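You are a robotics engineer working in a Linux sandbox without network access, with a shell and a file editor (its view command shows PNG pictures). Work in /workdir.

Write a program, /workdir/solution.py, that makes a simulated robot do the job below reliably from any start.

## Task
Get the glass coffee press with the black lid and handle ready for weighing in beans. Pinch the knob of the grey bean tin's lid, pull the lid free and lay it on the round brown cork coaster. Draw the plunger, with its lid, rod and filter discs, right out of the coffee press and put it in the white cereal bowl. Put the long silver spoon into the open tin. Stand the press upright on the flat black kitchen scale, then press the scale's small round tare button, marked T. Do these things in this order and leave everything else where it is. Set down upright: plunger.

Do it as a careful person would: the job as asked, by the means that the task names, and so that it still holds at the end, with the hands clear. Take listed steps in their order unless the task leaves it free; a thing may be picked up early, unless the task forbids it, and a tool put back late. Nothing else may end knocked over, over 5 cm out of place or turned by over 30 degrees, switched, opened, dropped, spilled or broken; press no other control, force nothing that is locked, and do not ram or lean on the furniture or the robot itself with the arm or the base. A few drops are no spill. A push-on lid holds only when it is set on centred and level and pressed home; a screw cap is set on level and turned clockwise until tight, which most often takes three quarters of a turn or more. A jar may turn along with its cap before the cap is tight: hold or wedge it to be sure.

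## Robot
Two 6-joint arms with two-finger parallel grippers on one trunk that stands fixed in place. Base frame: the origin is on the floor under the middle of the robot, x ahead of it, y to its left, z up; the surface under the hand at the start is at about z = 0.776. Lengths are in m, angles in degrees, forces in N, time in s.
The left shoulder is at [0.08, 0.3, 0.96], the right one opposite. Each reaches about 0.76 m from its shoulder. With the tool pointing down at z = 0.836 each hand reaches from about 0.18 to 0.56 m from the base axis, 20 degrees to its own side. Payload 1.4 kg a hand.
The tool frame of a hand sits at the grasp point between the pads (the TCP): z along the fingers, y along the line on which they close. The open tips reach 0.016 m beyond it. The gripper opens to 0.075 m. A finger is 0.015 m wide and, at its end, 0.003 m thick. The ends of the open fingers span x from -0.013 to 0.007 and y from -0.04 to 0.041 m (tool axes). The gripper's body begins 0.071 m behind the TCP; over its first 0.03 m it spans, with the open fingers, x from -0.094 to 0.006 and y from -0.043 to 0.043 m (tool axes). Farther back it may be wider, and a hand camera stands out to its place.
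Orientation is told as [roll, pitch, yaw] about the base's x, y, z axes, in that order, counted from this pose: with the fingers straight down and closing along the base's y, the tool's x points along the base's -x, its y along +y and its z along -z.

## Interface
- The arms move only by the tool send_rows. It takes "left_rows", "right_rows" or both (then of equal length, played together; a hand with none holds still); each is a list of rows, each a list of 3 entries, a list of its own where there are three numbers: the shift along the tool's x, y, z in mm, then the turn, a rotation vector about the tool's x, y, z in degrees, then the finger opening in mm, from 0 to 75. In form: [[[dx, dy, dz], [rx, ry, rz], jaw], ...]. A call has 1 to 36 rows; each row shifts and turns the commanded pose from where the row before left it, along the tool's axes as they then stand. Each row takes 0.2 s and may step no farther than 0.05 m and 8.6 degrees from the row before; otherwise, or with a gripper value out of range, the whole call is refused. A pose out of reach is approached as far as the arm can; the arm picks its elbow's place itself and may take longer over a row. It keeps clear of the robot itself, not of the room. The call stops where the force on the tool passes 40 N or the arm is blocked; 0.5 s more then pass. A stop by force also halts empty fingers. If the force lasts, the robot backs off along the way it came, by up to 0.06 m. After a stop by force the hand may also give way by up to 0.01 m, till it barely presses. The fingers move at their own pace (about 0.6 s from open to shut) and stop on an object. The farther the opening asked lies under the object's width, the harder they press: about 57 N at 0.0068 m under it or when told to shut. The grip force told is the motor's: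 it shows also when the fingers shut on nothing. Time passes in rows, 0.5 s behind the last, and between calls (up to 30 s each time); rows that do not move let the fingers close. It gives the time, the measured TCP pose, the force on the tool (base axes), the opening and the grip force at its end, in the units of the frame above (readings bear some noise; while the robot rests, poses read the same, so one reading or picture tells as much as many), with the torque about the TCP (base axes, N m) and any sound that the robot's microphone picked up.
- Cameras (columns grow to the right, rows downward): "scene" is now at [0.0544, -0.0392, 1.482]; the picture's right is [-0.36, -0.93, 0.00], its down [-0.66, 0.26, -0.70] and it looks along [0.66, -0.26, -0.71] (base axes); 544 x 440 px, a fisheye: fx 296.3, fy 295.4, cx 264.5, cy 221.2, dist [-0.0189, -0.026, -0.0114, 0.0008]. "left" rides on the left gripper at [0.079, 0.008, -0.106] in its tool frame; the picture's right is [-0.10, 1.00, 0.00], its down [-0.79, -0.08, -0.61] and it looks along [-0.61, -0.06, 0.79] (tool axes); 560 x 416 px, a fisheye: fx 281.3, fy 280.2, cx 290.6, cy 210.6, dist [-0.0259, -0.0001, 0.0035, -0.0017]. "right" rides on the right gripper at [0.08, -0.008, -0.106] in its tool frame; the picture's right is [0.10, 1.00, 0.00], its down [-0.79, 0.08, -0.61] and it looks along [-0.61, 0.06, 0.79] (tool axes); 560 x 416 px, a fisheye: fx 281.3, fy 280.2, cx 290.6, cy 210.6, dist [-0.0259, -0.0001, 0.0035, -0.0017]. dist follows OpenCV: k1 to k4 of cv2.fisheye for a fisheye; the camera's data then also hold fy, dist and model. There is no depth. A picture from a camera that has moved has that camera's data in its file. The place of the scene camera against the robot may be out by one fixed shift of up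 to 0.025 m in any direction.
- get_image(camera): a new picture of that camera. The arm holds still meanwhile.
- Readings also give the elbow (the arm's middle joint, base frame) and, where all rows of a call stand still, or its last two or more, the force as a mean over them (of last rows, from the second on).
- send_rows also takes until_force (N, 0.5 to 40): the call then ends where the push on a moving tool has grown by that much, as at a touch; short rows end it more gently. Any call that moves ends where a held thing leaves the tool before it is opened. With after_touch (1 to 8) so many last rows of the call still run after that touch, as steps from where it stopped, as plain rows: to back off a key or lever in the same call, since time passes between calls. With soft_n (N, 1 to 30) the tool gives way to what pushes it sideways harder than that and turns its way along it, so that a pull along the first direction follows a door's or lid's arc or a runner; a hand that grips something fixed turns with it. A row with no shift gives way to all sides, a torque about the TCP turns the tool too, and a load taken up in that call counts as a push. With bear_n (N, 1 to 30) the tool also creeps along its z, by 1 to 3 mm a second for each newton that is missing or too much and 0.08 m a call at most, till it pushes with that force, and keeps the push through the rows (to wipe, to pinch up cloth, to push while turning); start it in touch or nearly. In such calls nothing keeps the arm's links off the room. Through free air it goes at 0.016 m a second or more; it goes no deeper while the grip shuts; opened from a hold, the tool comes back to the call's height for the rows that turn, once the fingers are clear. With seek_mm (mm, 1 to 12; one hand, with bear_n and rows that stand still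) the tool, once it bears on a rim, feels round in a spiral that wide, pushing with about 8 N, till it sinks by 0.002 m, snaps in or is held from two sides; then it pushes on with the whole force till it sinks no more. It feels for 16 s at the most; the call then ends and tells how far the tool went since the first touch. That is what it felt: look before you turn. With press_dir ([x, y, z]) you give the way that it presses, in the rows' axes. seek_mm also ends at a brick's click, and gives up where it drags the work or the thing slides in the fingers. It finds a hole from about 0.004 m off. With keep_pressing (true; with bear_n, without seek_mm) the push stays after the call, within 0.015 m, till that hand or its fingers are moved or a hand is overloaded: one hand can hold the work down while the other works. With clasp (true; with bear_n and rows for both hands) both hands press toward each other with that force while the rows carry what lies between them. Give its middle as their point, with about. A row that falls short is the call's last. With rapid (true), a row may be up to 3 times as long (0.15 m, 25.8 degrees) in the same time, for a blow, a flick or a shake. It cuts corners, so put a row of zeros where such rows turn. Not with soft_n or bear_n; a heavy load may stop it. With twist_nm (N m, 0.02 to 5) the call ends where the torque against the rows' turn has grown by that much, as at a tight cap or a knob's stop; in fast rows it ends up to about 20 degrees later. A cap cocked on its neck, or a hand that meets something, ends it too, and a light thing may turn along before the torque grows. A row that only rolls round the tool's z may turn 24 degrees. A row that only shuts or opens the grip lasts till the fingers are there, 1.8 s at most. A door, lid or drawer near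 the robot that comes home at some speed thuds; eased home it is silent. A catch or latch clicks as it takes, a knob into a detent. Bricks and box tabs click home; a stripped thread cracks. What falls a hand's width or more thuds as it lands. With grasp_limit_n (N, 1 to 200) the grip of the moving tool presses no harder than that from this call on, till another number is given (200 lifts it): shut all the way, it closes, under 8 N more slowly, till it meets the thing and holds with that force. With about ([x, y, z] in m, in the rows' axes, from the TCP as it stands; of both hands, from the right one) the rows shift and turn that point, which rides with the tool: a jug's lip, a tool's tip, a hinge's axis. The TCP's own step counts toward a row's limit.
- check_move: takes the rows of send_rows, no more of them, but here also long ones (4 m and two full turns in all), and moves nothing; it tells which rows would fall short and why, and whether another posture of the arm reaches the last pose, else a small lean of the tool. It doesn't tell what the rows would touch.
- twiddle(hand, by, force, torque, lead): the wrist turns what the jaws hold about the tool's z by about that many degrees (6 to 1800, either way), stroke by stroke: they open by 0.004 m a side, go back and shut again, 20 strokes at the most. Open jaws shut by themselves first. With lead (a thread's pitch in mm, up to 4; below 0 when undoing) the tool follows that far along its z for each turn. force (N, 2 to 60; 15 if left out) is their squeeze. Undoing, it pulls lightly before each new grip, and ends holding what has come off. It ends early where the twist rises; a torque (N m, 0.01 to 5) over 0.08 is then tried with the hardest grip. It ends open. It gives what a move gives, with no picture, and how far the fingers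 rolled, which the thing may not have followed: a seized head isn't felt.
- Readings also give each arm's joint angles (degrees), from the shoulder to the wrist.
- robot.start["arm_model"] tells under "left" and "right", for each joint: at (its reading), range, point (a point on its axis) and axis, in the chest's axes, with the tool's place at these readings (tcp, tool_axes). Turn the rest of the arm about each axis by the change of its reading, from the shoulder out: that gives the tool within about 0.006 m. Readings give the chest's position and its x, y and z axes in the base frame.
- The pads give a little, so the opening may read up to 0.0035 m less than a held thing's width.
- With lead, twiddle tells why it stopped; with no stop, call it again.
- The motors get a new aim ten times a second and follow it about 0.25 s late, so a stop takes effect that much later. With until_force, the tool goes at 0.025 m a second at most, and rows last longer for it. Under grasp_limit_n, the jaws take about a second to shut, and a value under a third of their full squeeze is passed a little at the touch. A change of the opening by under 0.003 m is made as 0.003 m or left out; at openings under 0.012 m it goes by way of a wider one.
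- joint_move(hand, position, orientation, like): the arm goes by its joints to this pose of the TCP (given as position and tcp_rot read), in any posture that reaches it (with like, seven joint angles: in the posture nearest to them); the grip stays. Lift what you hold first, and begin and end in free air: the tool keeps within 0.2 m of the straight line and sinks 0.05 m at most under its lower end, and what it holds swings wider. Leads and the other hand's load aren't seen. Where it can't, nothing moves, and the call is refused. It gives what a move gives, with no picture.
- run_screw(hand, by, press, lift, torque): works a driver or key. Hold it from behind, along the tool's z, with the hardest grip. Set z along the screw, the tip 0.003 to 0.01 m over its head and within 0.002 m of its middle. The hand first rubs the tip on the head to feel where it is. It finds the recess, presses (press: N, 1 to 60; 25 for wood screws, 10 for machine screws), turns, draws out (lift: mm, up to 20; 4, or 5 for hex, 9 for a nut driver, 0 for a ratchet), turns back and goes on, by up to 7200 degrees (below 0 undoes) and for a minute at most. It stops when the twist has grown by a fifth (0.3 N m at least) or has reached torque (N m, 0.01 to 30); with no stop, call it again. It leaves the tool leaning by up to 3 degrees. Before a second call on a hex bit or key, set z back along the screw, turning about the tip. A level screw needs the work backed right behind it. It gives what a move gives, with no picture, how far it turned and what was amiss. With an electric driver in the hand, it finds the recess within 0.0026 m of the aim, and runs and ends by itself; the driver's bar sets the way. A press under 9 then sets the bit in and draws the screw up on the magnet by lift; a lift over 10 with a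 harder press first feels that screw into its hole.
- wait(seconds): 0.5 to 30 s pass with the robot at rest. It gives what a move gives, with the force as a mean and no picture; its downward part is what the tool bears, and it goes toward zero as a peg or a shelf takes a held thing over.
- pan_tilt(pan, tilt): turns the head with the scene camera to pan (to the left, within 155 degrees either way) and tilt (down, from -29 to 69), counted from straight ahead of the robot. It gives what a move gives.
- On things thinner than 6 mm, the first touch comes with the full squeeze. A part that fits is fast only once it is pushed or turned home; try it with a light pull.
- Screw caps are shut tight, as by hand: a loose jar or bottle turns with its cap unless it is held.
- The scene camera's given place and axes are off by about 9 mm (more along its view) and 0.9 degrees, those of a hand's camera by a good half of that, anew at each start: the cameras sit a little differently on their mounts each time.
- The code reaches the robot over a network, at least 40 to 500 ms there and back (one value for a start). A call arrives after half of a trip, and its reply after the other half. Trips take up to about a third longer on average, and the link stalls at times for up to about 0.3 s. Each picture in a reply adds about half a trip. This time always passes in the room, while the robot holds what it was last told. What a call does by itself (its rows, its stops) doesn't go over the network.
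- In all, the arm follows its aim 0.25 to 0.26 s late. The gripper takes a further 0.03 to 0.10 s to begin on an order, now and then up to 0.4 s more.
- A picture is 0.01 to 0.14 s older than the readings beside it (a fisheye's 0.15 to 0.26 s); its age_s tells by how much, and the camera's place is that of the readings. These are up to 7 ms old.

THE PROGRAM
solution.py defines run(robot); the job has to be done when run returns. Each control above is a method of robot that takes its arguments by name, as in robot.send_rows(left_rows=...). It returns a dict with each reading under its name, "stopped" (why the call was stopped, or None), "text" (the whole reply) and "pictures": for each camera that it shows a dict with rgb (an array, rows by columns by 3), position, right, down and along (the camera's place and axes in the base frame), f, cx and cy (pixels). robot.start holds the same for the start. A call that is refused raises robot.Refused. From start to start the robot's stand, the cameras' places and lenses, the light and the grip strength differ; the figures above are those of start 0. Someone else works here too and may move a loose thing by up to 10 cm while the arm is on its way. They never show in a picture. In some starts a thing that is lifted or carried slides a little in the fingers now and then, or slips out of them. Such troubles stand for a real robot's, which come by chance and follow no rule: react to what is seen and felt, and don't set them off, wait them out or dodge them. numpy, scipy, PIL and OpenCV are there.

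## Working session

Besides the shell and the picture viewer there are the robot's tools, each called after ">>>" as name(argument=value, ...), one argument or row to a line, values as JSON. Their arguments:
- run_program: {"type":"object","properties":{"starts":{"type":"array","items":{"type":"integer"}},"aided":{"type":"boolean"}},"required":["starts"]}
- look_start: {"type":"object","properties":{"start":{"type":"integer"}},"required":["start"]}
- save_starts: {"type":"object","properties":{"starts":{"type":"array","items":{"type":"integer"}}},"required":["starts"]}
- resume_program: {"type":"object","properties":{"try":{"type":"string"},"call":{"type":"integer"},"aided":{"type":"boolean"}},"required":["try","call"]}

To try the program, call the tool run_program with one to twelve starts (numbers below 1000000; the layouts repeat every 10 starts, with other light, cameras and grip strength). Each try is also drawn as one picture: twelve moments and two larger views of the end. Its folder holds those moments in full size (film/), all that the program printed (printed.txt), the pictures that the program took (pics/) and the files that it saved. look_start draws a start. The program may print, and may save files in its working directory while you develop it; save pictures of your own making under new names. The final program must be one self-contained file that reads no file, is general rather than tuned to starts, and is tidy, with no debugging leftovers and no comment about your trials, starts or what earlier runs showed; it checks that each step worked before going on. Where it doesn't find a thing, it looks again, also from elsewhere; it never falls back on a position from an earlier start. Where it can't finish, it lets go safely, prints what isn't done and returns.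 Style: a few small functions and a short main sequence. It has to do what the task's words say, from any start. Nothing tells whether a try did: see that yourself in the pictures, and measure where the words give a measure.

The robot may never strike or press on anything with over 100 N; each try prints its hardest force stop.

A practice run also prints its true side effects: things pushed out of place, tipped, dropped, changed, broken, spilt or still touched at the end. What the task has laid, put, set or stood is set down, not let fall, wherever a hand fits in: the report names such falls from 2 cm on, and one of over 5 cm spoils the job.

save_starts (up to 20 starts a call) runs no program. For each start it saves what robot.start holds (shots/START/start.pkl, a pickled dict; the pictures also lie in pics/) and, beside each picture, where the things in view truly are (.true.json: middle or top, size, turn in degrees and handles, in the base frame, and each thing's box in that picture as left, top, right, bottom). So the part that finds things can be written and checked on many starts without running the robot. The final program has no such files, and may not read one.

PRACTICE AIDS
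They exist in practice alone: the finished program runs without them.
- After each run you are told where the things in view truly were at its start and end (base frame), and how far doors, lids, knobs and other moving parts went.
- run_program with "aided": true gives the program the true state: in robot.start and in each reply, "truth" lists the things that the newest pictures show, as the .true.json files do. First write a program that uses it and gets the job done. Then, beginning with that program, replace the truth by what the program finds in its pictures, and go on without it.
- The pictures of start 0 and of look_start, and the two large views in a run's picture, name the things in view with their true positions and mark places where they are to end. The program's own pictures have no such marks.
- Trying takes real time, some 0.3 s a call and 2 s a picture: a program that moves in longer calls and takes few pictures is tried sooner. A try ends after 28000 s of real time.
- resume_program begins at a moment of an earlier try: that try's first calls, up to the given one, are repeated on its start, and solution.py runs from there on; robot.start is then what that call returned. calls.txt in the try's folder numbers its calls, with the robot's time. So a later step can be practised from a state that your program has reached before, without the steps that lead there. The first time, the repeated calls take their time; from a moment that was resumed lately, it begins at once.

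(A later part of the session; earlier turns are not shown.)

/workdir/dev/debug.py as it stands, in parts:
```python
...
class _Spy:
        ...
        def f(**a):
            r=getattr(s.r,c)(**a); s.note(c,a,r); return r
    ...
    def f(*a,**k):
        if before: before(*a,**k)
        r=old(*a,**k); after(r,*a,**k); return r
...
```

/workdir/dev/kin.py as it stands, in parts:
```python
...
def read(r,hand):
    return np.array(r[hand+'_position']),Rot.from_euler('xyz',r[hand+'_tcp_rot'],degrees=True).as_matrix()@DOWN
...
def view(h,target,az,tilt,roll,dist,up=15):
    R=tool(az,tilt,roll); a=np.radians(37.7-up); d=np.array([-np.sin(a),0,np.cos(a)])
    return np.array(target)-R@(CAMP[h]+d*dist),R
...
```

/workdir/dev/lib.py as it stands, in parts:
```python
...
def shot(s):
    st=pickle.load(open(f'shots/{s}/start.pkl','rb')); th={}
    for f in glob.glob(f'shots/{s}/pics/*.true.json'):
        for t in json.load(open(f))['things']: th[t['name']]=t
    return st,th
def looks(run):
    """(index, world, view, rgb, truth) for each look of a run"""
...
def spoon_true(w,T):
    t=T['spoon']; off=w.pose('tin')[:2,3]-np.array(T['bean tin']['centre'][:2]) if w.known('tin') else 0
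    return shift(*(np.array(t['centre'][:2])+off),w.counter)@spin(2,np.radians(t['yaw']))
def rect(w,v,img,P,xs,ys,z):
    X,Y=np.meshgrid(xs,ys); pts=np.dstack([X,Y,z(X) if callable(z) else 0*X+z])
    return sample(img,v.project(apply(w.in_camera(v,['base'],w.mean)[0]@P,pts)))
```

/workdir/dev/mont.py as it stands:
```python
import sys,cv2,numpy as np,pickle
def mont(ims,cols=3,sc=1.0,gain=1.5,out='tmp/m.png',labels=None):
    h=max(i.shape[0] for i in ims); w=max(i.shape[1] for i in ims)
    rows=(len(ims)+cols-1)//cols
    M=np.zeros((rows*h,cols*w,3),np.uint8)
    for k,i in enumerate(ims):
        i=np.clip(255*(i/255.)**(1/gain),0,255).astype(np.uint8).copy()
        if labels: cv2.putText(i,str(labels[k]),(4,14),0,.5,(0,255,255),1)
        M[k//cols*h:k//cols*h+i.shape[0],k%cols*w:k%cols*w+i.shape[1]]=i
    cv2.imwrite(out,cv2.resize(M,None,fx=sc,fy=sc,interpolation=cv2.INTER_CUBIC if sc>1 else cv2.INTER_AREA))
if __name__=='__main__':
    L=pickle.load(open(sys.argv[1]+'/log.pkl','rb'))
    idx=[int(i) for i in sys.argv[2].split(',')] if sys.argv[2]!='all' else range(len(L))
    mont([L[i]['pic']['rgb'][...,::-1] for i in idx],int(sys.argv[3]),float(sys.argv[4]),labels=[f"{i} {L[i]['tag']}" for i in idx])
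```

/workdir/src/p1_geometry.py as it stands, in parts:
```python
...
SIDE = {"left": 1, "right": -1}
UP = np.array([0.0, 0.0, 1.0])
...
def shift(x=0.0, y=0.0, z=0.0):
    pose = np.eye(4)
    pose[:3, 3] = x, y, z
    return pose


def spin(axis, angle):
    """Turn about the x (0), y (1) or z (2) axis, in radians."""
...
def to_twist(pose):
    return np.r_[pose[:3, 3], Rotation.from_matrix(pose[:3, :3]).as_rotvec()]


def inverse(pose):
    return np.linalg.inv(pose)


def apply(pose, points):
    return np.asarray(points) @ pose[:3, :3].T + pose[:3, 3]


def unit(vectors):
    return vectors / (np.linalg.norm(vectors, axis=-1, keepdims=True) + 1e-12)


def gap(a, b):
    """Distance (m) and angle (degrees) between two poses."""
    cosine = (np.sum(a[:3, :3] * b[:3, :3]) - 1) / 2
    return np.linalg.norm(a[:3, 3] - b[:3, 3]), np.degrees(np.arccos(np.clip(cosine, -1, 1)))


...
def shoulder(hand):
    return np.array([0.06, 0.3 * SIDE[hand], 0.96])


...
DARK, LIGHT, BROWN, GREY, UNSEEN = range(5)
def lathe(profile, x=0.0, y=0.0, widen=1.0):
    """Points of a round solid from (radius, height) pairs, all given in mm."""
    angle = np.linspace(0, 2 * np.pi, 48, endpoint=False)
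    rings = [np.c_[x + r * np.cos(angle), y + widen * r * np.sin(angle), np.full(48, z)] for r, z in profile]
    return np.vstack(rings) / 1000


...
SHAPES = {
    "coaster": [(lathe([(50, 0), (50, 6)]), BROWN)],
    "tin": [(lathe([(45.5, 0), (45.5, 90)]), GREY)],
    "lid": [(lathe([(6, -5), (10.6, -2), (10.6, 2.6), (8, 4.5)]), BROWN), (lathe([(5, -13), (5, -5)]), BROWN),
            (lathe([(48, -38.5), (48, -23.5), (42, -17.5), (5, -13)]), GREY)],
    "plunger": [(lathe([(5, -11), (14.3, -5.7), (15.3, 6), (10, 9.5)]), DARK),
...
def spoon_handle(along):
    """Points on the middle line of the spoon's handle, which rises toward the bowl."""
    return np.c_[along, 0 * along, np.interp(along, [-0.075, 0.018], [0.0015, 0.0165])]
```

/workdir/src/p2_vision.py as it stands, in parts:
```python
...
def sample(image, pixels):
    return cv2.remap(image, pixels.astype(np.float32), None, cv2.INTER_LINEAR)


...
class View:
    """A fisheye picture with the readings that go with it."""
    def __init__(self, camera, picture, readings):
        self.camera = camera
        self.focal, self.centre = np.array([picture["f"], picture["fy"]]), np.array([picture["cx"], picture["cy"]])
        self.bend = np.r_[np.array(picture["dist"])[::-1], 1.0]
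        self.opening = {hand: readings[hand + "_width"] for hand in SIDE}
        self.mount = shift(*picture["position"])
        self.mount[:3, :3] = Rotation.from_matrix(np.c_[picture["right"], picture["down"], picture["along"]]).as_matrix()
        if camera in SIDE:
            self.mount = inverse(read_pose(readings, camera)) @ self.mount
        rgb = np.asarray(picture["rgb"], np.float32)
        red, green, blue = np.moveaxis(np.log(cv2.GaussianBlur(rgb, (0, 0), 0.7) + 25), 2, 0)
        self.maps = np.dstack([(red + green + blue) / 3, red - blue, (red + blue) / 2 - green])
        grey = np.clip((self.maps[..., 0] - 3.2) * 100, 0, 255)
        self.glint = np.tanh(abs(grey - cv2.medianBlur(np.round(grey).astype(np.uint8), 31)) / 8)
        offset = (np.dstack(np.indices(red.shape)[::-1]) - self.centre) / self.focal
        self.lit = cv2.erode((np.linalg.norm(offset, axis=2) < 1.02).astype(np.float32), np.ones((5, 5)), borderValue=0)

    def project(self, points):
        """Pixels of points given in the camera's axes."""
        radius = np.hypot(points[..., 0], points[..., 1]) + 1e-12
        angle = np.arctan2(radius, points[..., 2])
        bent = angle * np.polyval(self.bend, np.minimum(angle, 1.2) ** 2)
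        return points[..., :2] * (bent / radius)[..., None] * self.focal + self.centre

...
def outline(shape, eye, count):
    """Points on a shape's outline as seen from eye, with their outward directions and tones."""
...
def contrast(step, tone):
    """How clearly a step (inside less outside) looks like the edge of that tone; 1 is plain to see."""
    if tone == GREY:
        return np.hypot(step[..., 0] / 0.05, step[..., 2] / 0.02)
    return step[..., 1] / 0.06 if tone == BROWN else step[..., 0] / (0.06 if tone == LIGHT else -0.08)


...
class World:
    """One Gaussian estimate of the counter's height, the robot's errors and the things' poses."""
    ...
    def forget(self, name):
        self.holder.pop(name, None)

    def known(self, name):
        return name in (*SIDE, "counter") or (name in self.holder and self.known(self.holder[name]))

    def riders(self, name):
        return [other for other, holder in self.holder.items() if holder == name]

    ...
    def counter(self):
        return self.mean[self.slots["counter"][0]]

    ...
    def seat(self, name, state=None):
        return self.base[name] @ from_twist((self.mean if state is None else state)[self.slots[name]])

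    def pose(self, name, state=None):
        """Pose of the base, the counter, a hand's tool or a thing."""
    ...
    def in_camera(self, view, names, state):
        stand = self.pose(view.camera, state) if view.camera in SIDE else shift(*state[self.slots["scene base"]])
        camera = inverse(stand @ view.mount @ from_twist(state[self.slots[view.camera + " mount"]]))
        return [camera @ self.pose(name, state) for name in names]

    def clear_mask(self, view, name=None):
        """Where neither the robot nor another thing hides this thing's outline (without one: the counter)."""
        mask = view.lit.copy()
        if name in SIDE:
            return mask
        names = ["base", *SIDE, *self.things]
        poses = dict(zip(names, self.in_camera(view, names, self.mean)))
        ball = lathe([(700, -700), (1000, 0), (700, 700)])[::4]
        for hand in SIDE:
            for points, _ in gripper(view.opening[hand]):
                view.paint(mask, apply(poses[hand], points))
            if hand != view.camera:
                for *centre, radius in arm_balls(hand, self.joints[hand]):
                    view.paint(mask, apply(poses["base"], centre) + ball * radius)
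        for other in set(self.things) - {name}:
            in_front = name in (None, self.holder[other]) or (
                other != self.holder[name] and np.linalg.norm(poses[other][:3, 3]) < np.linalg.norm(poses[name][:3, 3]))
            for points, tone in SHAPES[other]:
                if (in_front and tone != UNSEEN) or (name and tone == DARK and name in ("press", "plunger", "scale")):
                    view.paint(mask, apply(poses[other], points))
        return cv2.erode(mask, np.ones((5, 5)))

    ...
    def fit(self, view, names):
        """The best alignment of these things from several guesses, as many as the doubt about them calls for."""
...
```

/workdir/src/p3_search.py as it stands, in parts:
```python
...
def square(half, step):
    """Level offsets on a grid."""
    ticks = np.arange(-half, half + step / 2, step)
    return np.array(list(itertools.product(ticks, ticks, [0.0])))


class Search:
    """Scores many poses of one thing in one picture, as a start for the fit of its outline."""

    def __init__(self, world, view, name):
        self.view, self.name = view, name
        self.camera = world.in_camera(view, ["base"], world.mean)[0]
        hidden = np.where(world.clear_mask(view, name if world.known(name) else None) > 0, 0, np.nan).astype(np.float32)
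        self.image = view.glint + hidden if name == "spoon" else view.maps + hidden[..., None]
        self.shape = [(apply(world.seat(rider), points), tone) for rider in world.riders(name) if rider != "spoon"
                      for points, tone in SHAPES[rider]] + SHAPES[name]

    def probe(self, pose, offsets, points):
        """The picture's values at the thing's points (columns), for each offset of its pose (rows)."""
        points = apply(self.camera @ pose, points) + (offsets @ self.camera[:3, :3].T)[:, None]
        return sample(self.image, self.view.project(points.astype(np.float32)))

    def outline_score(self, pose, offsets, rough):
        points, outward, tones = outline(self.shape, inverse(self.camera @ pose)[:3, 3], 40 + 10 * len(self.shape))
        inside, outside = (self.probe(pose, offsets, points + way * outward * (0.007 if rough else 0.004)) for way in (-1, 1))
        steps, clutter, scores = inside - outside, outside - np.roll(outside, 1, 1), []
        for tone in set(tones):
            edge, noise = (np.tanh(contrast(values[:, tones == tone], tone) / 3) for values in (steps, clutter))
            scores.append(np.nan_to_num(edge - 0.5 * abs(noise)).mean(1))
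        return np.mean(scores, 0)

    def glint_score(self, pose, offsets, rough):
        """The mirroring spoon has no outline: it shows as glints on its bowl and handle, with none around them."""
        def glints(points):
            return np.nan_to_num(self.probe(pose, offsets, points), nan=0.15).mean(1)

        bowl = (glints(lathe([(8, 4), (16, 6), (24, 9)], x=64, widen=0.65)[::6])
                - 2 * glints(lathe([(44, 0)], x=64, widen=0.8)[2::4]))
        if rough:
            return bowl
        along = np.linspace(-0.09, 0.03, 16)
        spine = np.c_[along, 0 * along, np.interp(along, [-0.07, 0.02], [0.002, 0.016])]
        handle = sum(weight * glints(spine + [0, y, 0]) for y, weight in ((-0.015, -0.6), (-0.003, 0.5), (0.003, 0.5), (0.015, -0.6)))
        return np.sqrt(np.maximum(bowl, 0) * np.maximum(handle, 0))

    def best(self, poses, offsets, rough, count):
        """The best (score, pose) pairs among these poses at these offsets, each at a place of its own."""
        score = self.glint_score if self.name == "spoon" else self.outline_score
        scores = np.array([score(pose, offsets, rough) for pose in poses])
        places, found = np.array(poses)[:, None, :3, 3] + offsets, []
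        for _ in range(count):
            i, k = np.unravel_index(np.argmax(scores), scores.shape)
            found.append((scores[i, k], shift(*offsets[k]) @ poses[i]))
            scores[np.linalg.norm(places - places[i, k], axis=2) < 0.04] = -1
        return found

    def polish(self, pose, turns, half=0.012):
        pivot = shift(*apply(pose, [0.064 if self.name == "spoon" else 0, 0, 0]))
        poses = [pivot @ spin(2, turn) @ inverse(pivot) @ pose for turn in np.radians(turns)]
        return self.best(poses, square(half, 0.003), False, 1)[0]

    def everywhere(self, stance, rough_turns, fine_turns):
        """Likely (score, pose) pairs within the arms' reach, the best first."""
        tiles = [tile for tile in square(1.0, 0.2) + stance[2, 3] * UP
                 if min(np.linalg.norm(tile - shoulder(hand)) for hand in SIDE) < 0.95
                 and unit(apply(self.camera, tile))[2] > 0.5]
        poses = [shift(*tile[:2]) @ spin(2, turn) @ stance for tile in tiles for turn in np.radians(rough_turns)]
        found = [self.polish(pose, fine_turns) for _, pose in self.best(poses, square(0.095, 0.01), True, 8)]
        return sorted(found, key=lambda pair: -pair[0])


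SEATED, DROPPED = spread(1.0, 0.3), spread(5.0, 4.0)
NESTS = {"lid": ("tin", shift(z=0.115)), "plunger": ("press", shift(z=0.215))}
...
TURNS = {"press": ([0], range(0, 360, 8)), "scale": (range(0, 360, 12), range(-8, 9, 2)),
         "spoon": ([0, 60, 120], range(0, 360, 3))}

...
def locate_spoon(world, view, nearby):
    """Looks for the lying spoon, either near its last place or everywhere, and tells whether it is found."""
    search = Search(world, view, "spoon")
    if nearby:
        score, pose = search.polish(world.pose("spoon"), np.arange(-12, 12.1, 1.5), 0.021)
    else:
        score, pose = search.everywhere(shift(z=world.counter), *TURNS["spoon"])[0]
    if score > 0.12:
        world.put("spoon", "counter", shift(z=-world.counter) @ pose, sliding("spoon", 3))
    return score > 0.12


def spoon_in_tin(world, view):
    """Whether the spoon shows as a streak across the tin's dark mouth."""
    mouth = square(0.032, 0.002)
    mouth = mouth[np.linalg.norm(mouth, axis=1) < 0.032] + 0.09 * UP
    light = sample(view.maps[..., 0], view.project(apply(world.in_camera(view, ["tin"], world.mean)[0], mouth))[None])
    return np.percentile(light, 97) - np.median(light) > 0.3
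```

```bash
cd /workdir && cat > /tmp/a.py <<'E'
import sys; sys.path.insert(0,'dev')
from lib import *
ims=[];lab=[]
for r in sorted(glob.glob('runs/01[46]_*')):
    Ls=list(looks(r))
    H=[x for x in Ls if x[2].camera!='scene' and x[1].holder.get('press')=='scale' and x[2].opening[x[2].camera]<.002]
    for n,w,v,rgb,T in H[1:3]:
        ims.append(rect(w,v,rgb,w.pose('scale')@shift(y=-.085),np.arange(-.04,.07,.0005),np.arange(.022,-.022,-.0005),.018)[...,::-1]); lab.append(f'{r[7:]} {n}')
    o=[]
    for n,w,v,rgb,T in Ls:
        if v.camera=='scene' and w.holder.get('lid')=='coaster' and not any(w.riders(h) for h in SIDE):
            mouth = square(0.032, 0.002); mouth = mouth[np.linalg.norm(mouth, axis=1) < 0.032] + 0.09 * UP
            light = sample(v.maps[..., 0], v.project(apply(w.in_camera(v, ["tin"], w.mean)[0], mouth))[None])
            o.append('%s%.2f'%('S' if w.holder.get('spoon')=='tin' else '',np.percentile(light, 97) - np.median(light)))
            if r.endswith('t9') and len(o)<4: ims.append(rect(w,v,rgb,w.pose('tin'),np.arange(-.1,.1,.0012),np.arange(.053,-.053,-.0012),.09)[...,::-1]); lab.append('9')
    print(r,*o)
mont(ims,6,1,labels=lab)
L=pickle.load(open('runs/016_start4/log.pkl','rb'))
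for k in range(81,90): print(k,L[k][0],L[k][3]['spoon']['centre'],L[k][3]['spoon']['yaw'],L[k][3]['spoon']['tilt'],L[k][2].get('left_position'),L[k][2].get('left_width'))
E
OMP_NUM_THREADS=1 python /tmp/a.py
```

```text
runs/014_start1 0.12 0.11 0.12 S1.39 S1.31 S1.28
runs/014_start12 0.63 0.22 0.86 0.18 0.11 0.21 0.09 0.06 0.37 0.23
runs/014_start3 0.15 0.22 0.16 S1.41 S1.39 S1.41 S1.44
runs/014_start5 0.20 0.19 S0.77 S1.08 S1.19
runs/016_start0 0.18 0.19 0.21 0.23 S1.17 S1.17 S1.08 S1.08 S1.09
runs/016_start2 0.19 0.17 0.14 0.13 S1.44 S1.44 S1.49 S1.48 S1.49
runs/016_start4 0.20 0.15 0.25 0.25 0.26 S1.42 S1.41 S1.59 S1.56 S1.56
runs/016_start6 0.13 0.09 0.12 0.13 S1.11 S1.07 S1.04 S1.03 S1.05
runs/016_start8 0.16 0.15 0.17 0.16 S0.86 S0.86 S0.95 S0.95 S0.84
runs/016_start9 0.42 0.46 0.34 0.33 0.31 0.33 0.35 0.31 0.34 0.30
81 send_rows [0.573, 0.236, 0.783] -90.0 0 [0.5686, 0.2518, 0.836] 0.0317
82 get_image [0.573, 0.236, 0.783] -90.0 0 None None
83 send_rows [0.573, 0.236, 0.783] -90.0 0 [0.5712, 0.2497, 0.7924] 0.0317
84 send_rows [0.572, 0.236, 0.783] -91.0 1 [0.5707, 0.2499, 0.7903] 0.0079
85 send_rows [0.572, 0.235, 0.783] -91.0 1 [0.5704, 0.2495, 0.7904] 0.0079
86 send_rows [0.571, 0.241, 0.783] -90.0 0 [0.5692, 0.2507, 0.8215] 0.0
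87 send_rows [0.571, 0.241, 0.783] -90.0 0 [0.5692, 0.2507, 0.8215] 0.0
88 send_rows [0.571, 0.241, 0.783] -90.0 0 [0.5692, 0.2506, 0.8215] 0.0
89 send_rows [0.571, 0.241, 0.783] -90.0 0 [0.568, 0.2504, 0.82] 0.013
```

View /workdir/tmp/m.png

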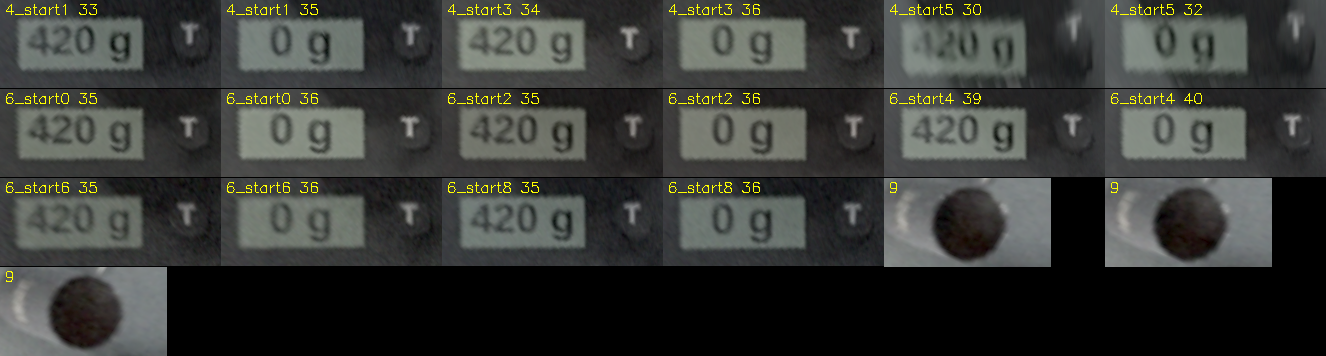

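```bash
cd /workdir && grep -h -B2 'spoon \(True\|False\) all' runs/016_start*/out.txt | cut -c1-210; grep -h 'spoon \(True\|False\) 0' runs/016_start*/out.txt | tr '\n' ' '; cat > /tmp/a.py <<'E'
import sys; sys.path.insert(0,'dev')
from lib import *
ims=[]
for r in ('016_start0','016_start8'):
    for n,w,v,rgb,T in looks('runs/'+r):
        if v.camera!='scene' and v.opening[v.camera]>.07:
            ims.append(rgb[...,::-1])
            g=cv2.morphologyEx(v.maps[...,0],cv2.MORPH_GRADIENT,np.ones((3,3))); n0=np.median(g[v.lit>0])
            ims.append(np.dstack([255*np.tanh(np.maximum(g-2*n0,0)/.08)]*3))
            g=cv2.morphologyEx(v.maps[...,0],cv2.MORPH_TOPHAT,np.ones((7,7))); n1=np.median(g[v.lit>0]); print(n0,n1)
            ims.append(np.dstack([255*np.tanh(np.maximum(g-2*n0,0)/.08)]*3))
mont(ims,3,.9)
E
OMP_NUM_THREADS=1 python /tmp/a.py
```

```text
  look 17 left left:0.73/104 press:0.61/121(1,-1,0 y0) scale:0.82/109(2,-1,-1 y0) bowl:0.94/23(1,-3,-1) 
    search spoon [(0.41, [0.22, 0.08]), (0.4, [0.22, 0.08]), (0.37, [0.3, 0.06])]
  spoon True all (-312,-178,-1 y-92)
--
  look 17 left left:0.65/107 press:0.74/144(3,-3,1 y0) scale:0.76/110(5,-2,1 y0) tin:0.45/19(5,-2,1) bowl:0.82/36(2,-3,1) 
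    search spoon [(0.38, [0.34, 0.34]), (0.38, [0.35, 0.26]), (0.37, [0.34, 0.26])]
  spoon True all (-226,109,0 y4)
--
  look 17 left left:0.55/106 press:0.67/136(3,-4,0 y0) scale:0.76/108(2,-2,-1 y0) tin:0.83/46(1,-3,-1) bowl:0.71/31(3,-6,-1) 
    search spoon [(0.36, [0.22, -0.04]), (0.36, [0.22, -0.04]), (0.35, [0.22, -0.04])]
  spoon True all (-351,-272,-2 y-84)
--
  look 21 left left:0.53/106 press:0.69/136(3,-4,0 y0) scale:0.76/108(2,-2,-1 y0) tin:0.85/47(1,-4,-1) bowl:0.77/31(3,-7,-1) 
    search spoon [(0.35, [0.22, -0.04]), (0.34, [0.22, -0.04]), (0.3, [0.57, -0.19])]
  spoon True all (-351,-277,-2 y-81)
--
  look 17 left left:0.71/105 press:0.68/137(0,-1,0 y0) scale:0.81/106(2,0,0 y0) bowl:0.82/35(1,-2,0) 
    search spoon [(0.34, [0.29, 0.06]), (0.28, [0.3, 0.16]), (0.28, [0.5, -0.15])]
  spoon True all (-229,-210,-1 y-176)
--
  look 17 left left:0.63/109 press:0.61/127(2,1,-1 y1) scale:0.67/108(3,4,0 y0) tin:0.83/38(-1,3,0) bowl:0.64/28(3,-2,0) 
    search spoon [(0.43, [0.22, 0.06]), (0.34, [0.35, 0.18]), (0.34, [0.34, 0.19])]
  spoon True all (-350,-125,-1 y-88)
  spoon True 0.42 (1,12,0 y1)   spoon True 0.50 (6,8,-1 y3)   spoon True 0.41 (4,-2,0 y6)   spoon True 0.50 (8,5,0 y4)   spoon True 0.44 (-1,9,-2 y4)   spoon True 0.53 (1,17,-2 y3)   spoon True 0.43 (-1,8,-2 y4)   spoon True 0.45 (0,17,-2 y6)   spoon True 0.45 (-1,16,-1 y1)   spoon True 0.46 (0,10,-1 y6)   spoon True 0.43 (-1,15,-2 y3)   spoon True 0.48 (2,12,-2 y3) 0.020458102 0.0032978058
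0.027900457 0.005749464
```

View /workdir/tmp/m.png

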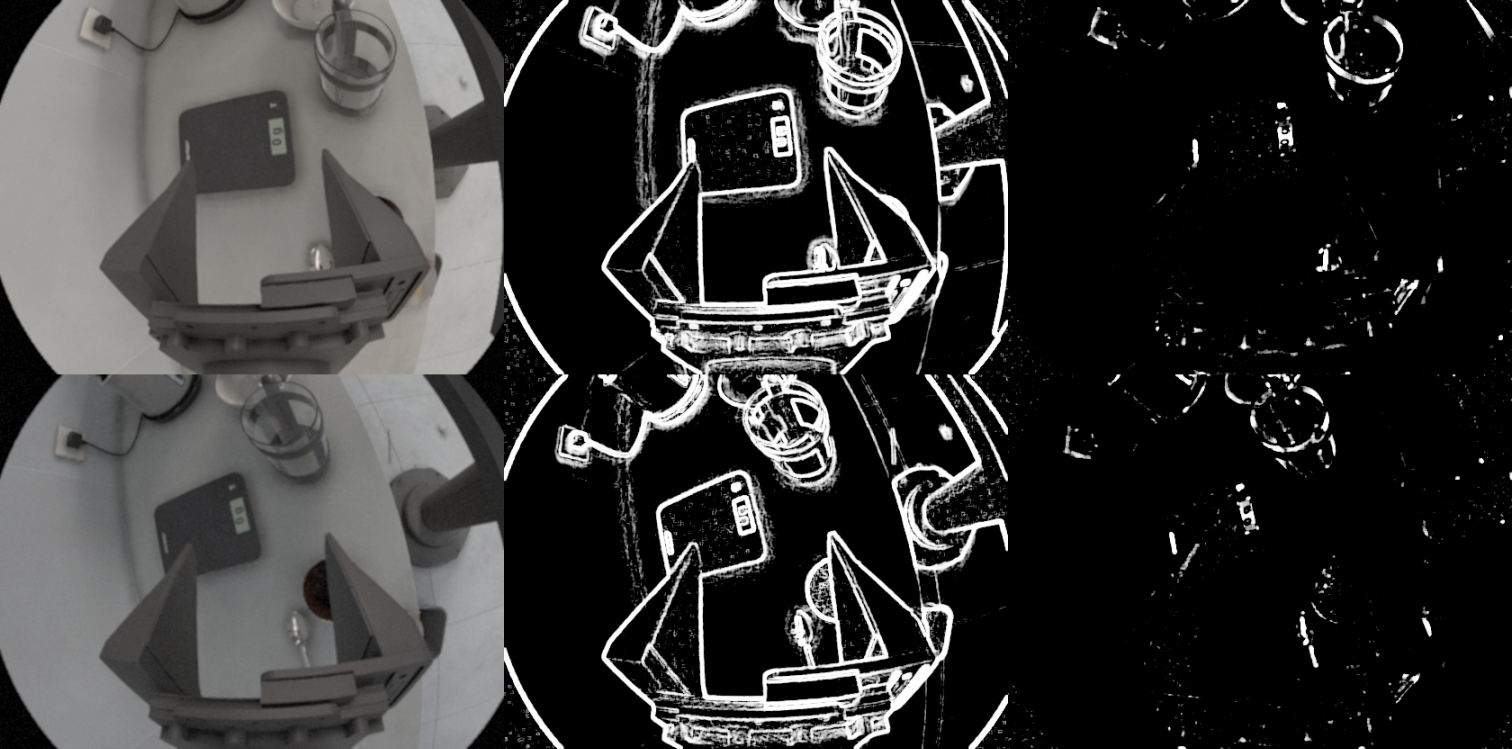

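```bash
cd /workdir && python - <<'E'
s=open('src/p2_vision.py').read()
a=s.index('        grey = np.clip((self.maps'); b=s.index('        offset = (np.dstack')
s=s[:a]+s[b:]
s=s.replace("if (in_front and tone != UNSEEN) or","if (in_front and (tone != UNSEEN or name == \"spoon\")) or") if False else s
open('src/p2_vision.py','w').write(s)

s=open('src/p3_search.py').read()
a=s.index('class Search'); b=s.index('SEATED, DROPPED')
s=s[:a]+'''class Search:
    """Scores many poses of one thing in one picture by its outline, as a start for the fit."""

    pivot = np.zeros(3)

    def __init__(self, world, view, name):
        self.view, self.camera = view, world.in_camera(view, ["base"], world.mean)[0]
        clear = world.clear_mask(view, name if world.known(name) else None)
        self.image = np.where(clear[..., None] > 0, view.maps, np.nan)
        self.shape = [(apply(world.seat(rider), points), tone) for rider in world.riders(name) if rider != "spoon"
                      for points, tone in SHAPES[rider]] + SHAPES[name]

    def probe(self, pose, offsets, points):
        """The picture's values at the thing's points (columns), for each offset of its pose (rows)."""
        points = apply(self.camera @ pose, points) + (offsets @ self.camera[:3, :3].T)[:, None]
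        return sample(self.image, self.view.project(points.astype(np.float32)))

    def score(self, pose, offsets, rough):
        points, outward, tones = outline(self.shape, inverse(self.camera @ pose)[:3, 3], 40 + 10 * len(self.shape))
        outward = outward * (0.007 if rough else 0.004)
        inside, outside = self.probe(pose, offsets, points - outward), self.probe(pose, offsets, points + outward)
        steps, clutter, scores = inside - outside, outside - np.roll(outside, 1, 1), []
        for tone in set(tones):
            edge, noise = (np.tanh(contrast(values[:, tones == tone], tone) / 3) for values in (steps, clutter))
            scores.append(np.nan_to_num(edge - 0.5 * abs(noise)).mean(1))
        return np.mean(scores, 0)

    def best(self, poses, offsets, rough, count):
        """The best (score, pose) pairs among these poses at these offsets, each at a place of its own."""
        scores = np.array([self.score(pose, offsets, rough) for pose in poses])
        places, found = np.array(poses)[:, None, :3, 3] + offsets, []
        for _ in range(count):
            i, k = np.unravel_index(np.argmax(scores), scores.shape)
            found.append((scores[i, k], shift(*offsets[k]) @ poses[i]))
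            scores[np.linalg.norm(places - places[i, k], axis=2) < 0.04] = -1
        return found

    def polish(self, pose, turns, half=0.012):
        pivot = shift(*apply(pose, self.pivot))
        poses = [pivot @ spin(2, turn) @ inverse(pivot) @ pose for turn in np.radians(turns)]
        return self.best(poses, square(half, 0.003), False, 1)[0]

    def everywhere(self, stance, rough_turns, fine_turns):
        """Likely (score, pose) pairs within the arms' reach, the best first."""
        tiles = [tile for tile in square(1.0, 0.2) + stance[2, 3] * UP
                 if min(np.linalg.norm(tile - shoulder(hand)) for hand in SIDE) < 0.95
                 and unit(apply(self.camera, tile))[2] > 0.5]
        poses = [shift(*tile[:2]) @ spin(2, turn) @ stance for tile in tiles for turn in np.radians(rough_turns)]
        found = [self.polish(pose, fine_turns) for _, pose in self.best(poses, square(0.095, 0.01), True, 8)]
        return sorted(found, key=lambda pair: -pair[0])


class SpoonSearch(Search):
    """The mirroring spoon has no steady outline: its bowl glints and its handle is a light streak on plain ground."""

    pivot = np.array([0.064, 0, 0])

    def __init__(self, world, view):
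        super().__init__(world, view, "spoon")
        self.image = self.image[..., 0].copy()

    def score(self, pose, offsets, rough):
        def light(rows):
            return self.probe(pose, offsets, np.vstack(rows)).reshape(len(offsets), len(rows), -1)

        def rings(profile, widen):
            return light([lathe([ring], x=64, widen=widen)[::3] for ring in profile])

        def share(values, full):
            values = np.tanh(values.reshape(len(offsets), -1) / full)
            return np.nansum(values, 1) / np.maximum(np.isfinite(values).sum(1), 0.7 * values.shape[1])

        around = rings([(44, 0), (56, 0)], 1 if rough else 0.8)
        ground = np.fmax.reduce(around, (1, 2), keepdims=True)
        clutter = share((around - np.roll(around, 1, 2)) ** 2, 0.03)
        glint = share(np.maximum(rings([(8, 4), (16, 6), (23, 9)], 0.65) - ground, 0), 0.1)
        if rough:
            return glint - clutter
        rim = rings([(23, 11), (26, 12), (29, 13), (32, 13), (35, 13), (38, 13), (41, 13)], 0.64)
        bends = abs(np.diff(rim, 2, 1))
        bowl = glint + share(bends[:, :3], 0.15) - share(bends[:, 4], 0.15)
        spine = spoon_handle(np.linspace(-0.088, 0.028, 16))
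        on, off = (light([spine + [0, y / 1000, 0] for y in ys]) for ys in (np.linspace(-4, 4, 7), (-14, -10, 10, 14)))
        handle = share((on.max(1) + on.mean(1)) / 2 - off.max(1), 0.08)
        return (handle + bowl + np.minimum(handle, bowl)) / 3 - clutter


'''+s[b:]
s=s.replace('''"spoon": ([0, 60, 120], range(0, 360, 3))}''','''"spoon": ([0], range(0, 360, 3))}''').replace('search = Search(world, view, "spoon")','search = SpoonSearch(world, view)')
a=s.index('def spoon_in_tin')
s=s[:a]+'''def patch(world, view, name, xs, ys, height):
    """The light on a level grid on a thing."""
    points = np.dstack([*np.meshgrid(xs, ys), np.full((len(ys), len(xs)), height)])
    return sample(view.maps, view.project(apply(world.in_camera(view, [name], world.mean)[0], points)))[..., 0]


def spoon_in_tin(world, view):
    """Whether the spoon shows as a light streak across the tin's dark mouth."""
    ticks = np.linspace(-0.04, 0.04, 41)
    streaks = cv2.morphologyEx(patch(world, view, "tin", ticks, ticks, 0.09), cv2.MORPH_TOPHAT, np.ones((11, 11)))
    return np.percentile(streaks[np.hypot(*np.meshgrid(ticks, ticks)) < 0.032], 97) > 0.3


def shows_zero(world, view):
    """Whether the scale's display holds a short reading, which leaves both of its ends blank."""
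    ticks = np.linspace(-0.027, 0.027, 55)
    light = patch(world, view, "scale", ticks, np.linspace(-0.093, -0.077, 17), 0.018)
    ink = np.ptp(light, axis=0)
    return ink[abs(ticks) > 0.02].mean() < 0.4 * ink[abs(ticks) < 0.016].mean()
'''
open('src/p3_search.py','w').write(s)
E
cat > dev/t11.py <<'E'
from lib import *
def views():
    if sys.argv[1]=='shots':
        for s in range(int(sys.argv[2]),int(sys.argv[3])):
            st,T=shot(s); w=World(st)
            if 'spoon' not in T or 'bean tin' not in T: continue
            w.mean[w.slots['counter']]=T['bean tin']['foot_top_z'][0]
            p=st['pictures']['left']; yield f's{s}',w,View('left',p,st),p['rgb'],T
    else:
        for r in sorted(glob.glob('runs/'+sys.argv[1])):
            for n,w,v,rgb,T in looks(r):
                if v.camera!='scene' and w.holder.get('plunger')=='bowl' and T['spoon']['tilt']<25 and w.holder.get('spoon') not in SIDE: yield f'{r[7:]}:{n}',w,v,rgb,T
for tag,w,v,rgb,T in views():
    P=spoon_true(w,T); w.forget('spoon'); S=SpoonSearch(w,v)
    vis=np.isfinite(S.probe(P,np.zeros((1,3)),[[x,0,.008] for x in np.linspace(-.09,.09,10)])).mean()
    if vis<.4: continue
    t=time.time(); c=S.everywhere(shift(z=w.counter),*TURNS['spoon']); t=time.time()-t
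    ok=[gap(P,p)[0]<.05 and gap(P,p)[1]<20 for _,p in c]
    g=max([x for x,o in zip(c,ok) if o],key=lambda x:x[0],default=(0,None)); f=max([x for x,o in zip(c,ok) if not o],key=lambda x:x[0])
    sc,p=S.polish(P,np.arange(-12,12.1,1.5),.021); e=to_twist(inverse(P)@p)
    print(tag,'vis%.1f d%.2f'%(vis,np.linalg.norm((S.camera@P)[:3,3])),'all %.2f/%.2f'%(g[0],f[0]),'near %.2f'%sc,'e %d,%d y%d'%(e[0]*1000,e[1]*1000,np.degrees(e[5])) if tag[0]!='s' else '',flush=True,end=' | ')
print(t)
E
(OMP_NUM_THREADS=1 python dev/t11.py shots 0 40 > tmp/a.txt &  OMP_NUM_THREADS=1 python dev/t11.py '01[46]*' > tmp/b.txt; wait); cat tmp/a.txt tmp/b.txt
```

```text
s0 vis0.7 d0.31 all 0.00/0.40 near 0.10  | s1 vis0.4 d0.37 all 0.00/0.14 near 0.11  | s2 vis0.6 d0.35 all 0.00/0.13 near 0.17  | s3 vis0.7 d0.34 all 0.00/0.40 near 0.26  | s4 vis0.6 d0.34 all 0.00/0.16 near 0.32  | s5 vis0.5 d0.54 all 0.00/0.08 near -0.21  | s6 vis0.7 d0.30 all 0.00/0.39 near 0.27  | s7 vis0.7 d0.34 all 0.00/0.33 near 0.24  | s8 vis0.4 d0.36 all 0.17/0.26 near 0.31  | s9 vis0.7 d0.56 all 0.00/0.17 near -0.17  | s10 vis0.7 d0.30 all 0.00/0.27 near 0.22  | s11 vis0.6 d0.56 all 0.00/0.14 near -0.18  | s12 vis1.0 d0.22 all 0.00/0.11 near 0.25  | s13 vis0.6 d0.34 all 0.00/0.32 near 0.22  | s14 vis0.7 d0.34 all 0.00/0.22 near 0.28  | s15 vis0.5 d0.32 all 0.00/0.10 near 0.27  | s16 vis0.8 d0.30 all 0.46/0.06 near 0.32  | s17 vis0.7 d0.33 all 0.00/0.32 near 0.19  | s18 vis0.4 d0.35 all 0.00/0.14 near 0.26  | s19 vis0.6 d0.33 all 0.00/0.39 near 0.21  | s20 vis0.7 d0.31 all 0.00/0.40 near 0.13  | s21 vis0.5 d0.38 all 0.00/0.26 near 0.10  | s22 vis0.7 d0.34 all 0.00/0.11 near 0.21  | s23 vis0.7 d0.34 all 0.00/0.32 near 0.15  | s24 vis0.7 d0.35 all 0.00/0.09 near 0.27  | s25 vis0.6 d0.32 all 0.00/0.19 near 0.27  | s26 vis0.7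 d0.31 all 0.47/0.15 near 0.16  | s27 vis1.0 d0.71 all 0.00/0.10 near -0.31  | s28 vis0.4 d0.35 all 0.00/0.32 near 0.32  | s29 vis0.6 d0.33 all 0.00/0.38 near 0.25  | s30 vis0.7 d0.31 all 0.00/0.26 near 0.21  | s31 vis0.4 d0.37 all 0.00/0.23 near 0.02  | s32 vis0.7 d0.35 all 0.00/0.17 near 0.26  | s33 vis0.6 d0.33 all 0.00/0.39 near 0.27  | s34 vis0.4 d0.52 all 0.00/0.12 near -0.11  | s35 vis0.5 d0.32 all 0.00/0.16 near 0.25  | s36 vis0.8 d0.30 all 0.00/0.38 near 0.20  | s37 vis0.7 d0.34 all 0.11/0.20 near 0.18  | s38 vis0.4 d0.35 all 0.00/0.28 near 0.32  | s39 vis0.6 d0.33 all 0.00/0.22 near 0.23  | 1.698340892791748
4_start1:13 vis0.8 d0.64 all 0.00/0.33 near 0.00 e 24,-5 y-12 | 4_start1:15 vis0.9 d0.26 all 0.00/0.05 near 0.48 e -2,0 y0 | 4_start1:16 vis1.0 d0.21 all 0.17/0.11 near 0.12 e -6,1 y3 | 4_start1:18 vis0.7 d0.26 all 0.66/0.43 near 0.66 e -6,-3 y0 | 4_start1:19 vis1.0 d0.18 all 0.52/0.35 near 0.52 e -3,3 y0 | 4_start3:13 vis0.7 d0.65 all 0.00/0.28 near 0.00 e 24,-5 y-12 | 4_start3:15 vis0.9 d0.27 all 0.00/0.13 near 0.52 e -3,0 y2 | 4_start3:16 vis1.0 d0.21 all 0.49/0.15 near 0.50 e 4,-7 y2 | 4_start3:18 vis0.9 d0.26 all 0.09/0.06 near 0.30 e 0,3 y2 | 4_start3:19 vis1.0 d0.18 all 0.33/0.11 near 0.49 e -3,1 y0 | 4_start5:13 vis1.0 d0.57 all 0.00/0.33 near 0.00 e 22,-7 y-12 | 4_start5:15 vis0.7 d0.27 all 0.00/0.20 near 0.01 e -3,2 y3 | 4_start5:16 vis0.5 d0.19 all 0.00/0.27 near 0.00 e 21,-15 y-4 | 6_start0:14 vis0.8 d0.65 all 0.00/0.32 near 0.00 e 23,-6 y-12 | 6_start0:18 vis1.0 d0.26 all 0.00/0.11 near 0.49 e -5,-6 y3 | 6_start0:19 vis1.0 d0.18 all 0.29/0.32 near 0.23 e 0,-3 y3 | 6_start2:14 vis0.8 d0.64 all 0.00/0.34 near 0.00 e 23,-6 y-12 | 6_start2:18 vis1.0 d0.28 all 0.00/0.09 near 0.51 e 0,0 y0 | 6_start2:19 vis1.0 d0.19 all 0.44/0.30 near 0.45 e 0,0 y0 |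 6_start4:14 vis0.9 d0.64 all 0.00/0.35 near 0.00 e 22,-7 y-12 | 6_start4:17 vis0.4 d0.48 all 0.10/0.32 near 0.12 e -2,-4 y1 | 6_start4:18 vis1.0 d0.26 all 0.00/0.21 near 0.49 e -3,0 y0 | 6_start4:19 vis1.0 d0.18 all 0.00/0.25 near 0.35 e -6,0 y0 | 6_start4:22 vis1.0 d0.26 all 0.00/0.20 near 0.49 e 0,-1 y1 | 6_start4:23 vis1.0 d0.18 all 0.00/0.28 near 0.35 e -14,0 y0 | 6_start6:18 vis1.0 d0.25 all 0.00/0.15 near 0.41 e -11,-3 y3 | 6_start6:19 vis0.9 d0.17 all 0.00/0.22 near 0.28 e -5,-1 y-1 | 6_start8:14 vis0.9 d0.64 all 0.00/0.35 near 0.00 e 24,-5 y-12 | 6_start8:17 vis0.5 d0.47 all 0.25/0.14 near 0.27 e 0,3 y-6 | 6_start8:18 vis1.0 d0.26 all 0.00/0.14 near 0.53 e -3,1 y1 | 6_start8:19 vis1.0 d0.17 all 0.00/0.22 near 0.32 e -15,1 y0 | 6_start9:14 vis1.0 d0.56 all 0.00/0.20 near 0.00 e 24,-4 y-12 | 1.759078025817871
```

```bash
cd /workdir && cat > /tmp/a.py <<'E'
import sys; sys.path.insert(0,'dev')
from lib import *
ims=[]
for r,ns in (('014_start3',(15,18,19)),('014_start5',(15,16)),('014_start1',(16,)),('016_start0',(19,)),('016_start8',(17,19)),('016_start6',(19,)),('014_start12',(4,)),('016_start4',(1,))):
    for n,w,v,rgb,T in looks('runs/'+r):
        if n in ns:
            P=spoon_true(w,T); w.forget('spoon')
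            f=lambda im:rect(w,v,im,P,np.arange(-.14,.14,.0012),np.arange(.06,-.06,-.0012),.009)
            I=cv2.GaussianBlur(f(v.maps)[...,0],(0,0),.7); m=f(w.clear_mask(v))
            th=cv2.morphologyEx(I,cv2.MORPH_TOPHAT,cv2.getStructuringElement(2,(15,15)))
            d=abs(I-cv2.GaussianBlur(I,(0,0),1.5)); d=cv2.GaussianBlur(d,(0,0),1.2)
            print(np.median(th[m>0]),np.median(d[m>0]))
            ims+=[f(rgb)[...,::-1],np.dstack([255*np.tanh((th/.05)**2)*m+60*(1-m)]*3),np.dstack([255*np.tanh((d/.015)**2)*m+60*(1-m)]*3)]
mont(ims,6,1.05,gain=1.2)
E
OMP_NUM_THREADS=1 python /tmp/a.py | tr '\n' ' '
```

```text
0.002260685 0.0018065213 0.0028512478 0.0017149802 0.0035262108 0.0021350419 0.002594471 0.0017509346 0.0046658516 0.0021942025 0.003856659 0.0026262188 0.0040454865 0.002632008 0.004805088 0.003044572 0.0052137375 0.0034286992 0.006483078 0.0035274792 0.0017771721 0.0013822806 0.0013000965 0.001357183 
```

View /workdir/tmp/m.png

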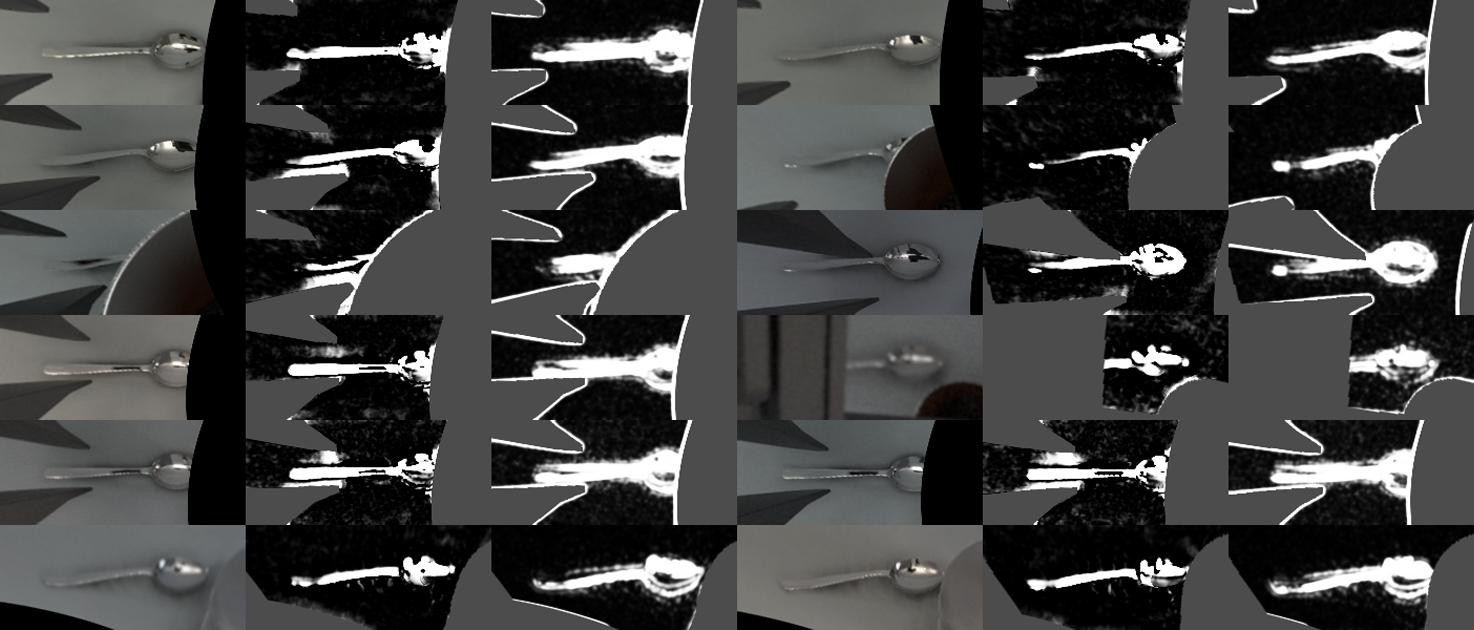

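```bash
cd /workdir && python - <<'E'
s=open('src/p3_search.py').read()
a=s.index('class SpoonSearch'); b=s.index('SEATED, DROPPED')
s=s[:a]+'''class SpoonSearch(Search):
    """The mirroring spoon has no steady outline: it shows as fine, light detail on the plain counter."""

    pivot = np.array([0.064, 0, 0])

    def __init__(self, world, view):
        super().__init__(world, view, "spoon")
        light = view.maps[..., 0]
        clear = cv2.erode(np.isfinite(self.image[..., 0]).astype(np.uint8), np.ones((7, 7))) > 0
        detail = cv2.GaussianBlur(abs(cv2.GaussianBlur(light, (0, 0), 0.8) - cv2.GaussianBlur(light, (0, 0), 2)), (0, 0), 1.3)
        detail = np.tanh((detail / max(3.5 * np.median(detail[clear]), 0.01)) ** 2)
        shine = np.tanh((cv2.morphologyEx(light, cv2.MORPH_TOPHAT, np.ones((15, 15))) / 0.08) ** 2)
        self.image = np.where(clear[..., None], np.dstack([detail, shine]), np.nan)
        spine = spoon_handle(np.linspace(-0.092, 0.02, 15))
        flanks = [spine + [0, y / 1000, 0] for y in (-22, -15, -11, 11, 15, 22)]
        halo = lathe([(41, 12), (47, 8), (57, 0)], x=64, widen=0.75)[::3]
        self.bowl = lathe([(10, 5), (20, 9), (27, 12), (31, 13)], x=64, widen=0.65)[::3], halo[halo[:, 0] > 0.027]
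        self.handle = (np.vstack([spine + [0, y, 0] for y in (-0.004, 0, 0.004)]),
                       np.vstack(flanks + [spoon_handle(np.linspace(-0.12, -0.102, 12))]))
        self.blob = lathe([(8, 8), (17, 10)], x=64)[::4], lathe([(42, 0), (54, 0)], x=64)[::3]

    def match(self, pose, offsets, part):
        """How well a part is filled with detail and free of it around, and how much of it shines."""
        inside, outside = (self.probe(pose, offsets, points) for points in part)
        detail, shine = np.nan_to_num(inside * [1.4, 1] - [0.4, 0]).mean(1).T
        return detail - np.nan_to_num(outside[..., 0]).mean(1), shine

    def score(self, pose, offsets, rough):
        if rough:
            return np.minimum(*np.multiply(self.match(pose, offsets, self.blob), [[1], [3]]))
        fills, shines = np.swapaxes([self.match(pose, offsets, part) for part in (self.bowl, self.handle)], 0, 1)
        fills *= np.minimum(3 * shines, 1)
        return (fills.sum(0) + fills.min(0)) / 3


'''+s[b:]
open('src/p3_search.py','w').write(s)
E
(OMP_NUM_THREADS=1 python dev/t11.py '016*' | sed 's/_start/_/g' > tmp/a.txt &  OMP_NUM_THREADS=1 python dev/t11.py '014*' | sed 's/_start/_/g' > tmp/b.txt; wait); cat tmp/a.txt tmp/b.txt
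```

```text
6_0:14 vis0.8 d0.65 all 0.00/0.46 near 0.00 e 23,-6 y-12 | 6_0:18 vis1.0 d0.26 all 0.66/0.43 near 0.67 e -11,-5 y1 | 6_0:19 vis0.9 d0.18 all 0.54/0.31 near 0.54 e -14,-2 y1 | 6_2:14 vis0.8 d0.64 all 0.00/0.41 near 0.00 e 23,-6 y-12 | 6_2:18 vis1.0 d0.28 all 0.73/0.40 near 0.73 e 0,0 y4 | 6_2:19 vis1.0 d0.19 all 0.65/0.35 near 0.65 e -2,0 y0 | 6_4:14 vis0.9 d0.64 all 0.00/0.45 near 0.00 e 22,-7 y-12 | 6_4:18 vis1.0 d0.26 all 0.75/0.44 near 0.76 e -8,0 y3 | 6_4:19 vis1.0 d0.18 all 0.59/0.33 near 0.60 e -14,-1 y1 | 6_4:22 vis1.0 d0.26 all 0.75/0.45 near 0.76 e -5,0 y3 | 6_4:23 vis1.0 d0.18 all 0.59/0.38 near 0.60 e -14,-1 y1 | 6_6:18 vis1.0 d0.25 all 0.60/0.40 near 0.61 e -14,-1 y1 | 6_6:19 vis0.9 d0.17 all 0.44/0.31 near 0.45 e -21,0 y1 | 6_8:14 vis0.9 d0.64 all 0.00/0.43 near 0.00 e 24,-5 y-12 | 6_8:17 vis0.5 d0.47 all 0.26/0.43 near 0.30 e 5,3 y0 | 6_8:18 vis1.0 d0.26 all 0.65/0.40 near 0.67 e -6,0 y1 | 6_8:19 vis1.0 d0.17 all 0.51/0.34 near 0.52 e -18,-1 y3 | 6_9:14 vis1.0 d0.56 all 0.00/0.48 near 0.00 e 24,-4 y-12 | 1.1936888694763184
4_1:13 vis0.8 d0.64 all 0.00/0.42 near 0.00 e 24,-5 y-12 | 4_1:15 vis0.9 d0.26 all 0.73/0.43 near 0.73 e -6,2 y3 | 4_1:16 vis1.0 d0.21 all 0.68/0.27 near 0.69 e -5,-2 y1 | 4_1:18 vis0.7 d0.26 all 0.63/0.39 near 0.64 e -2,0 y-6 | 4_1:19 vis1.0 d0.18 all 0.62/0.42 near 0.62 e -14,-1 y1 | 4_3:13 vis0.7 d0.65 all 0.00/0.49 near 0.00 e 24,-5 y-12 | 4_3:15 vis0.9 d0.27 all 0.76/0.45 near 0.78 e -3,2 y2 | 4_3:16 vis1.0 d0.21 all 0.71/0.39 near 0.69 e 5,-9 y4 | 4_3:18 vis0.9 d0.26 all 0.64/0.22 near 0.65 e -4,1 y2 | 4_3:19 vis1.0 d0.18 all 0.54/0.41 near 0.51 e -7,0 y2 | 4_5:13 vis1.0 d0.57 all 0.00/0.48 near 0.00 e 22,-7 y-12 | 4_5:15 vis0.6 d0.27 all 0.00/0.21 near 0.23 e -2,0 y3 | 4_5:16 vis0.5 d0.19 all 0.04/0.15 near 0.21 e -11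,-1 y-1 | 1.2249419689178467
```

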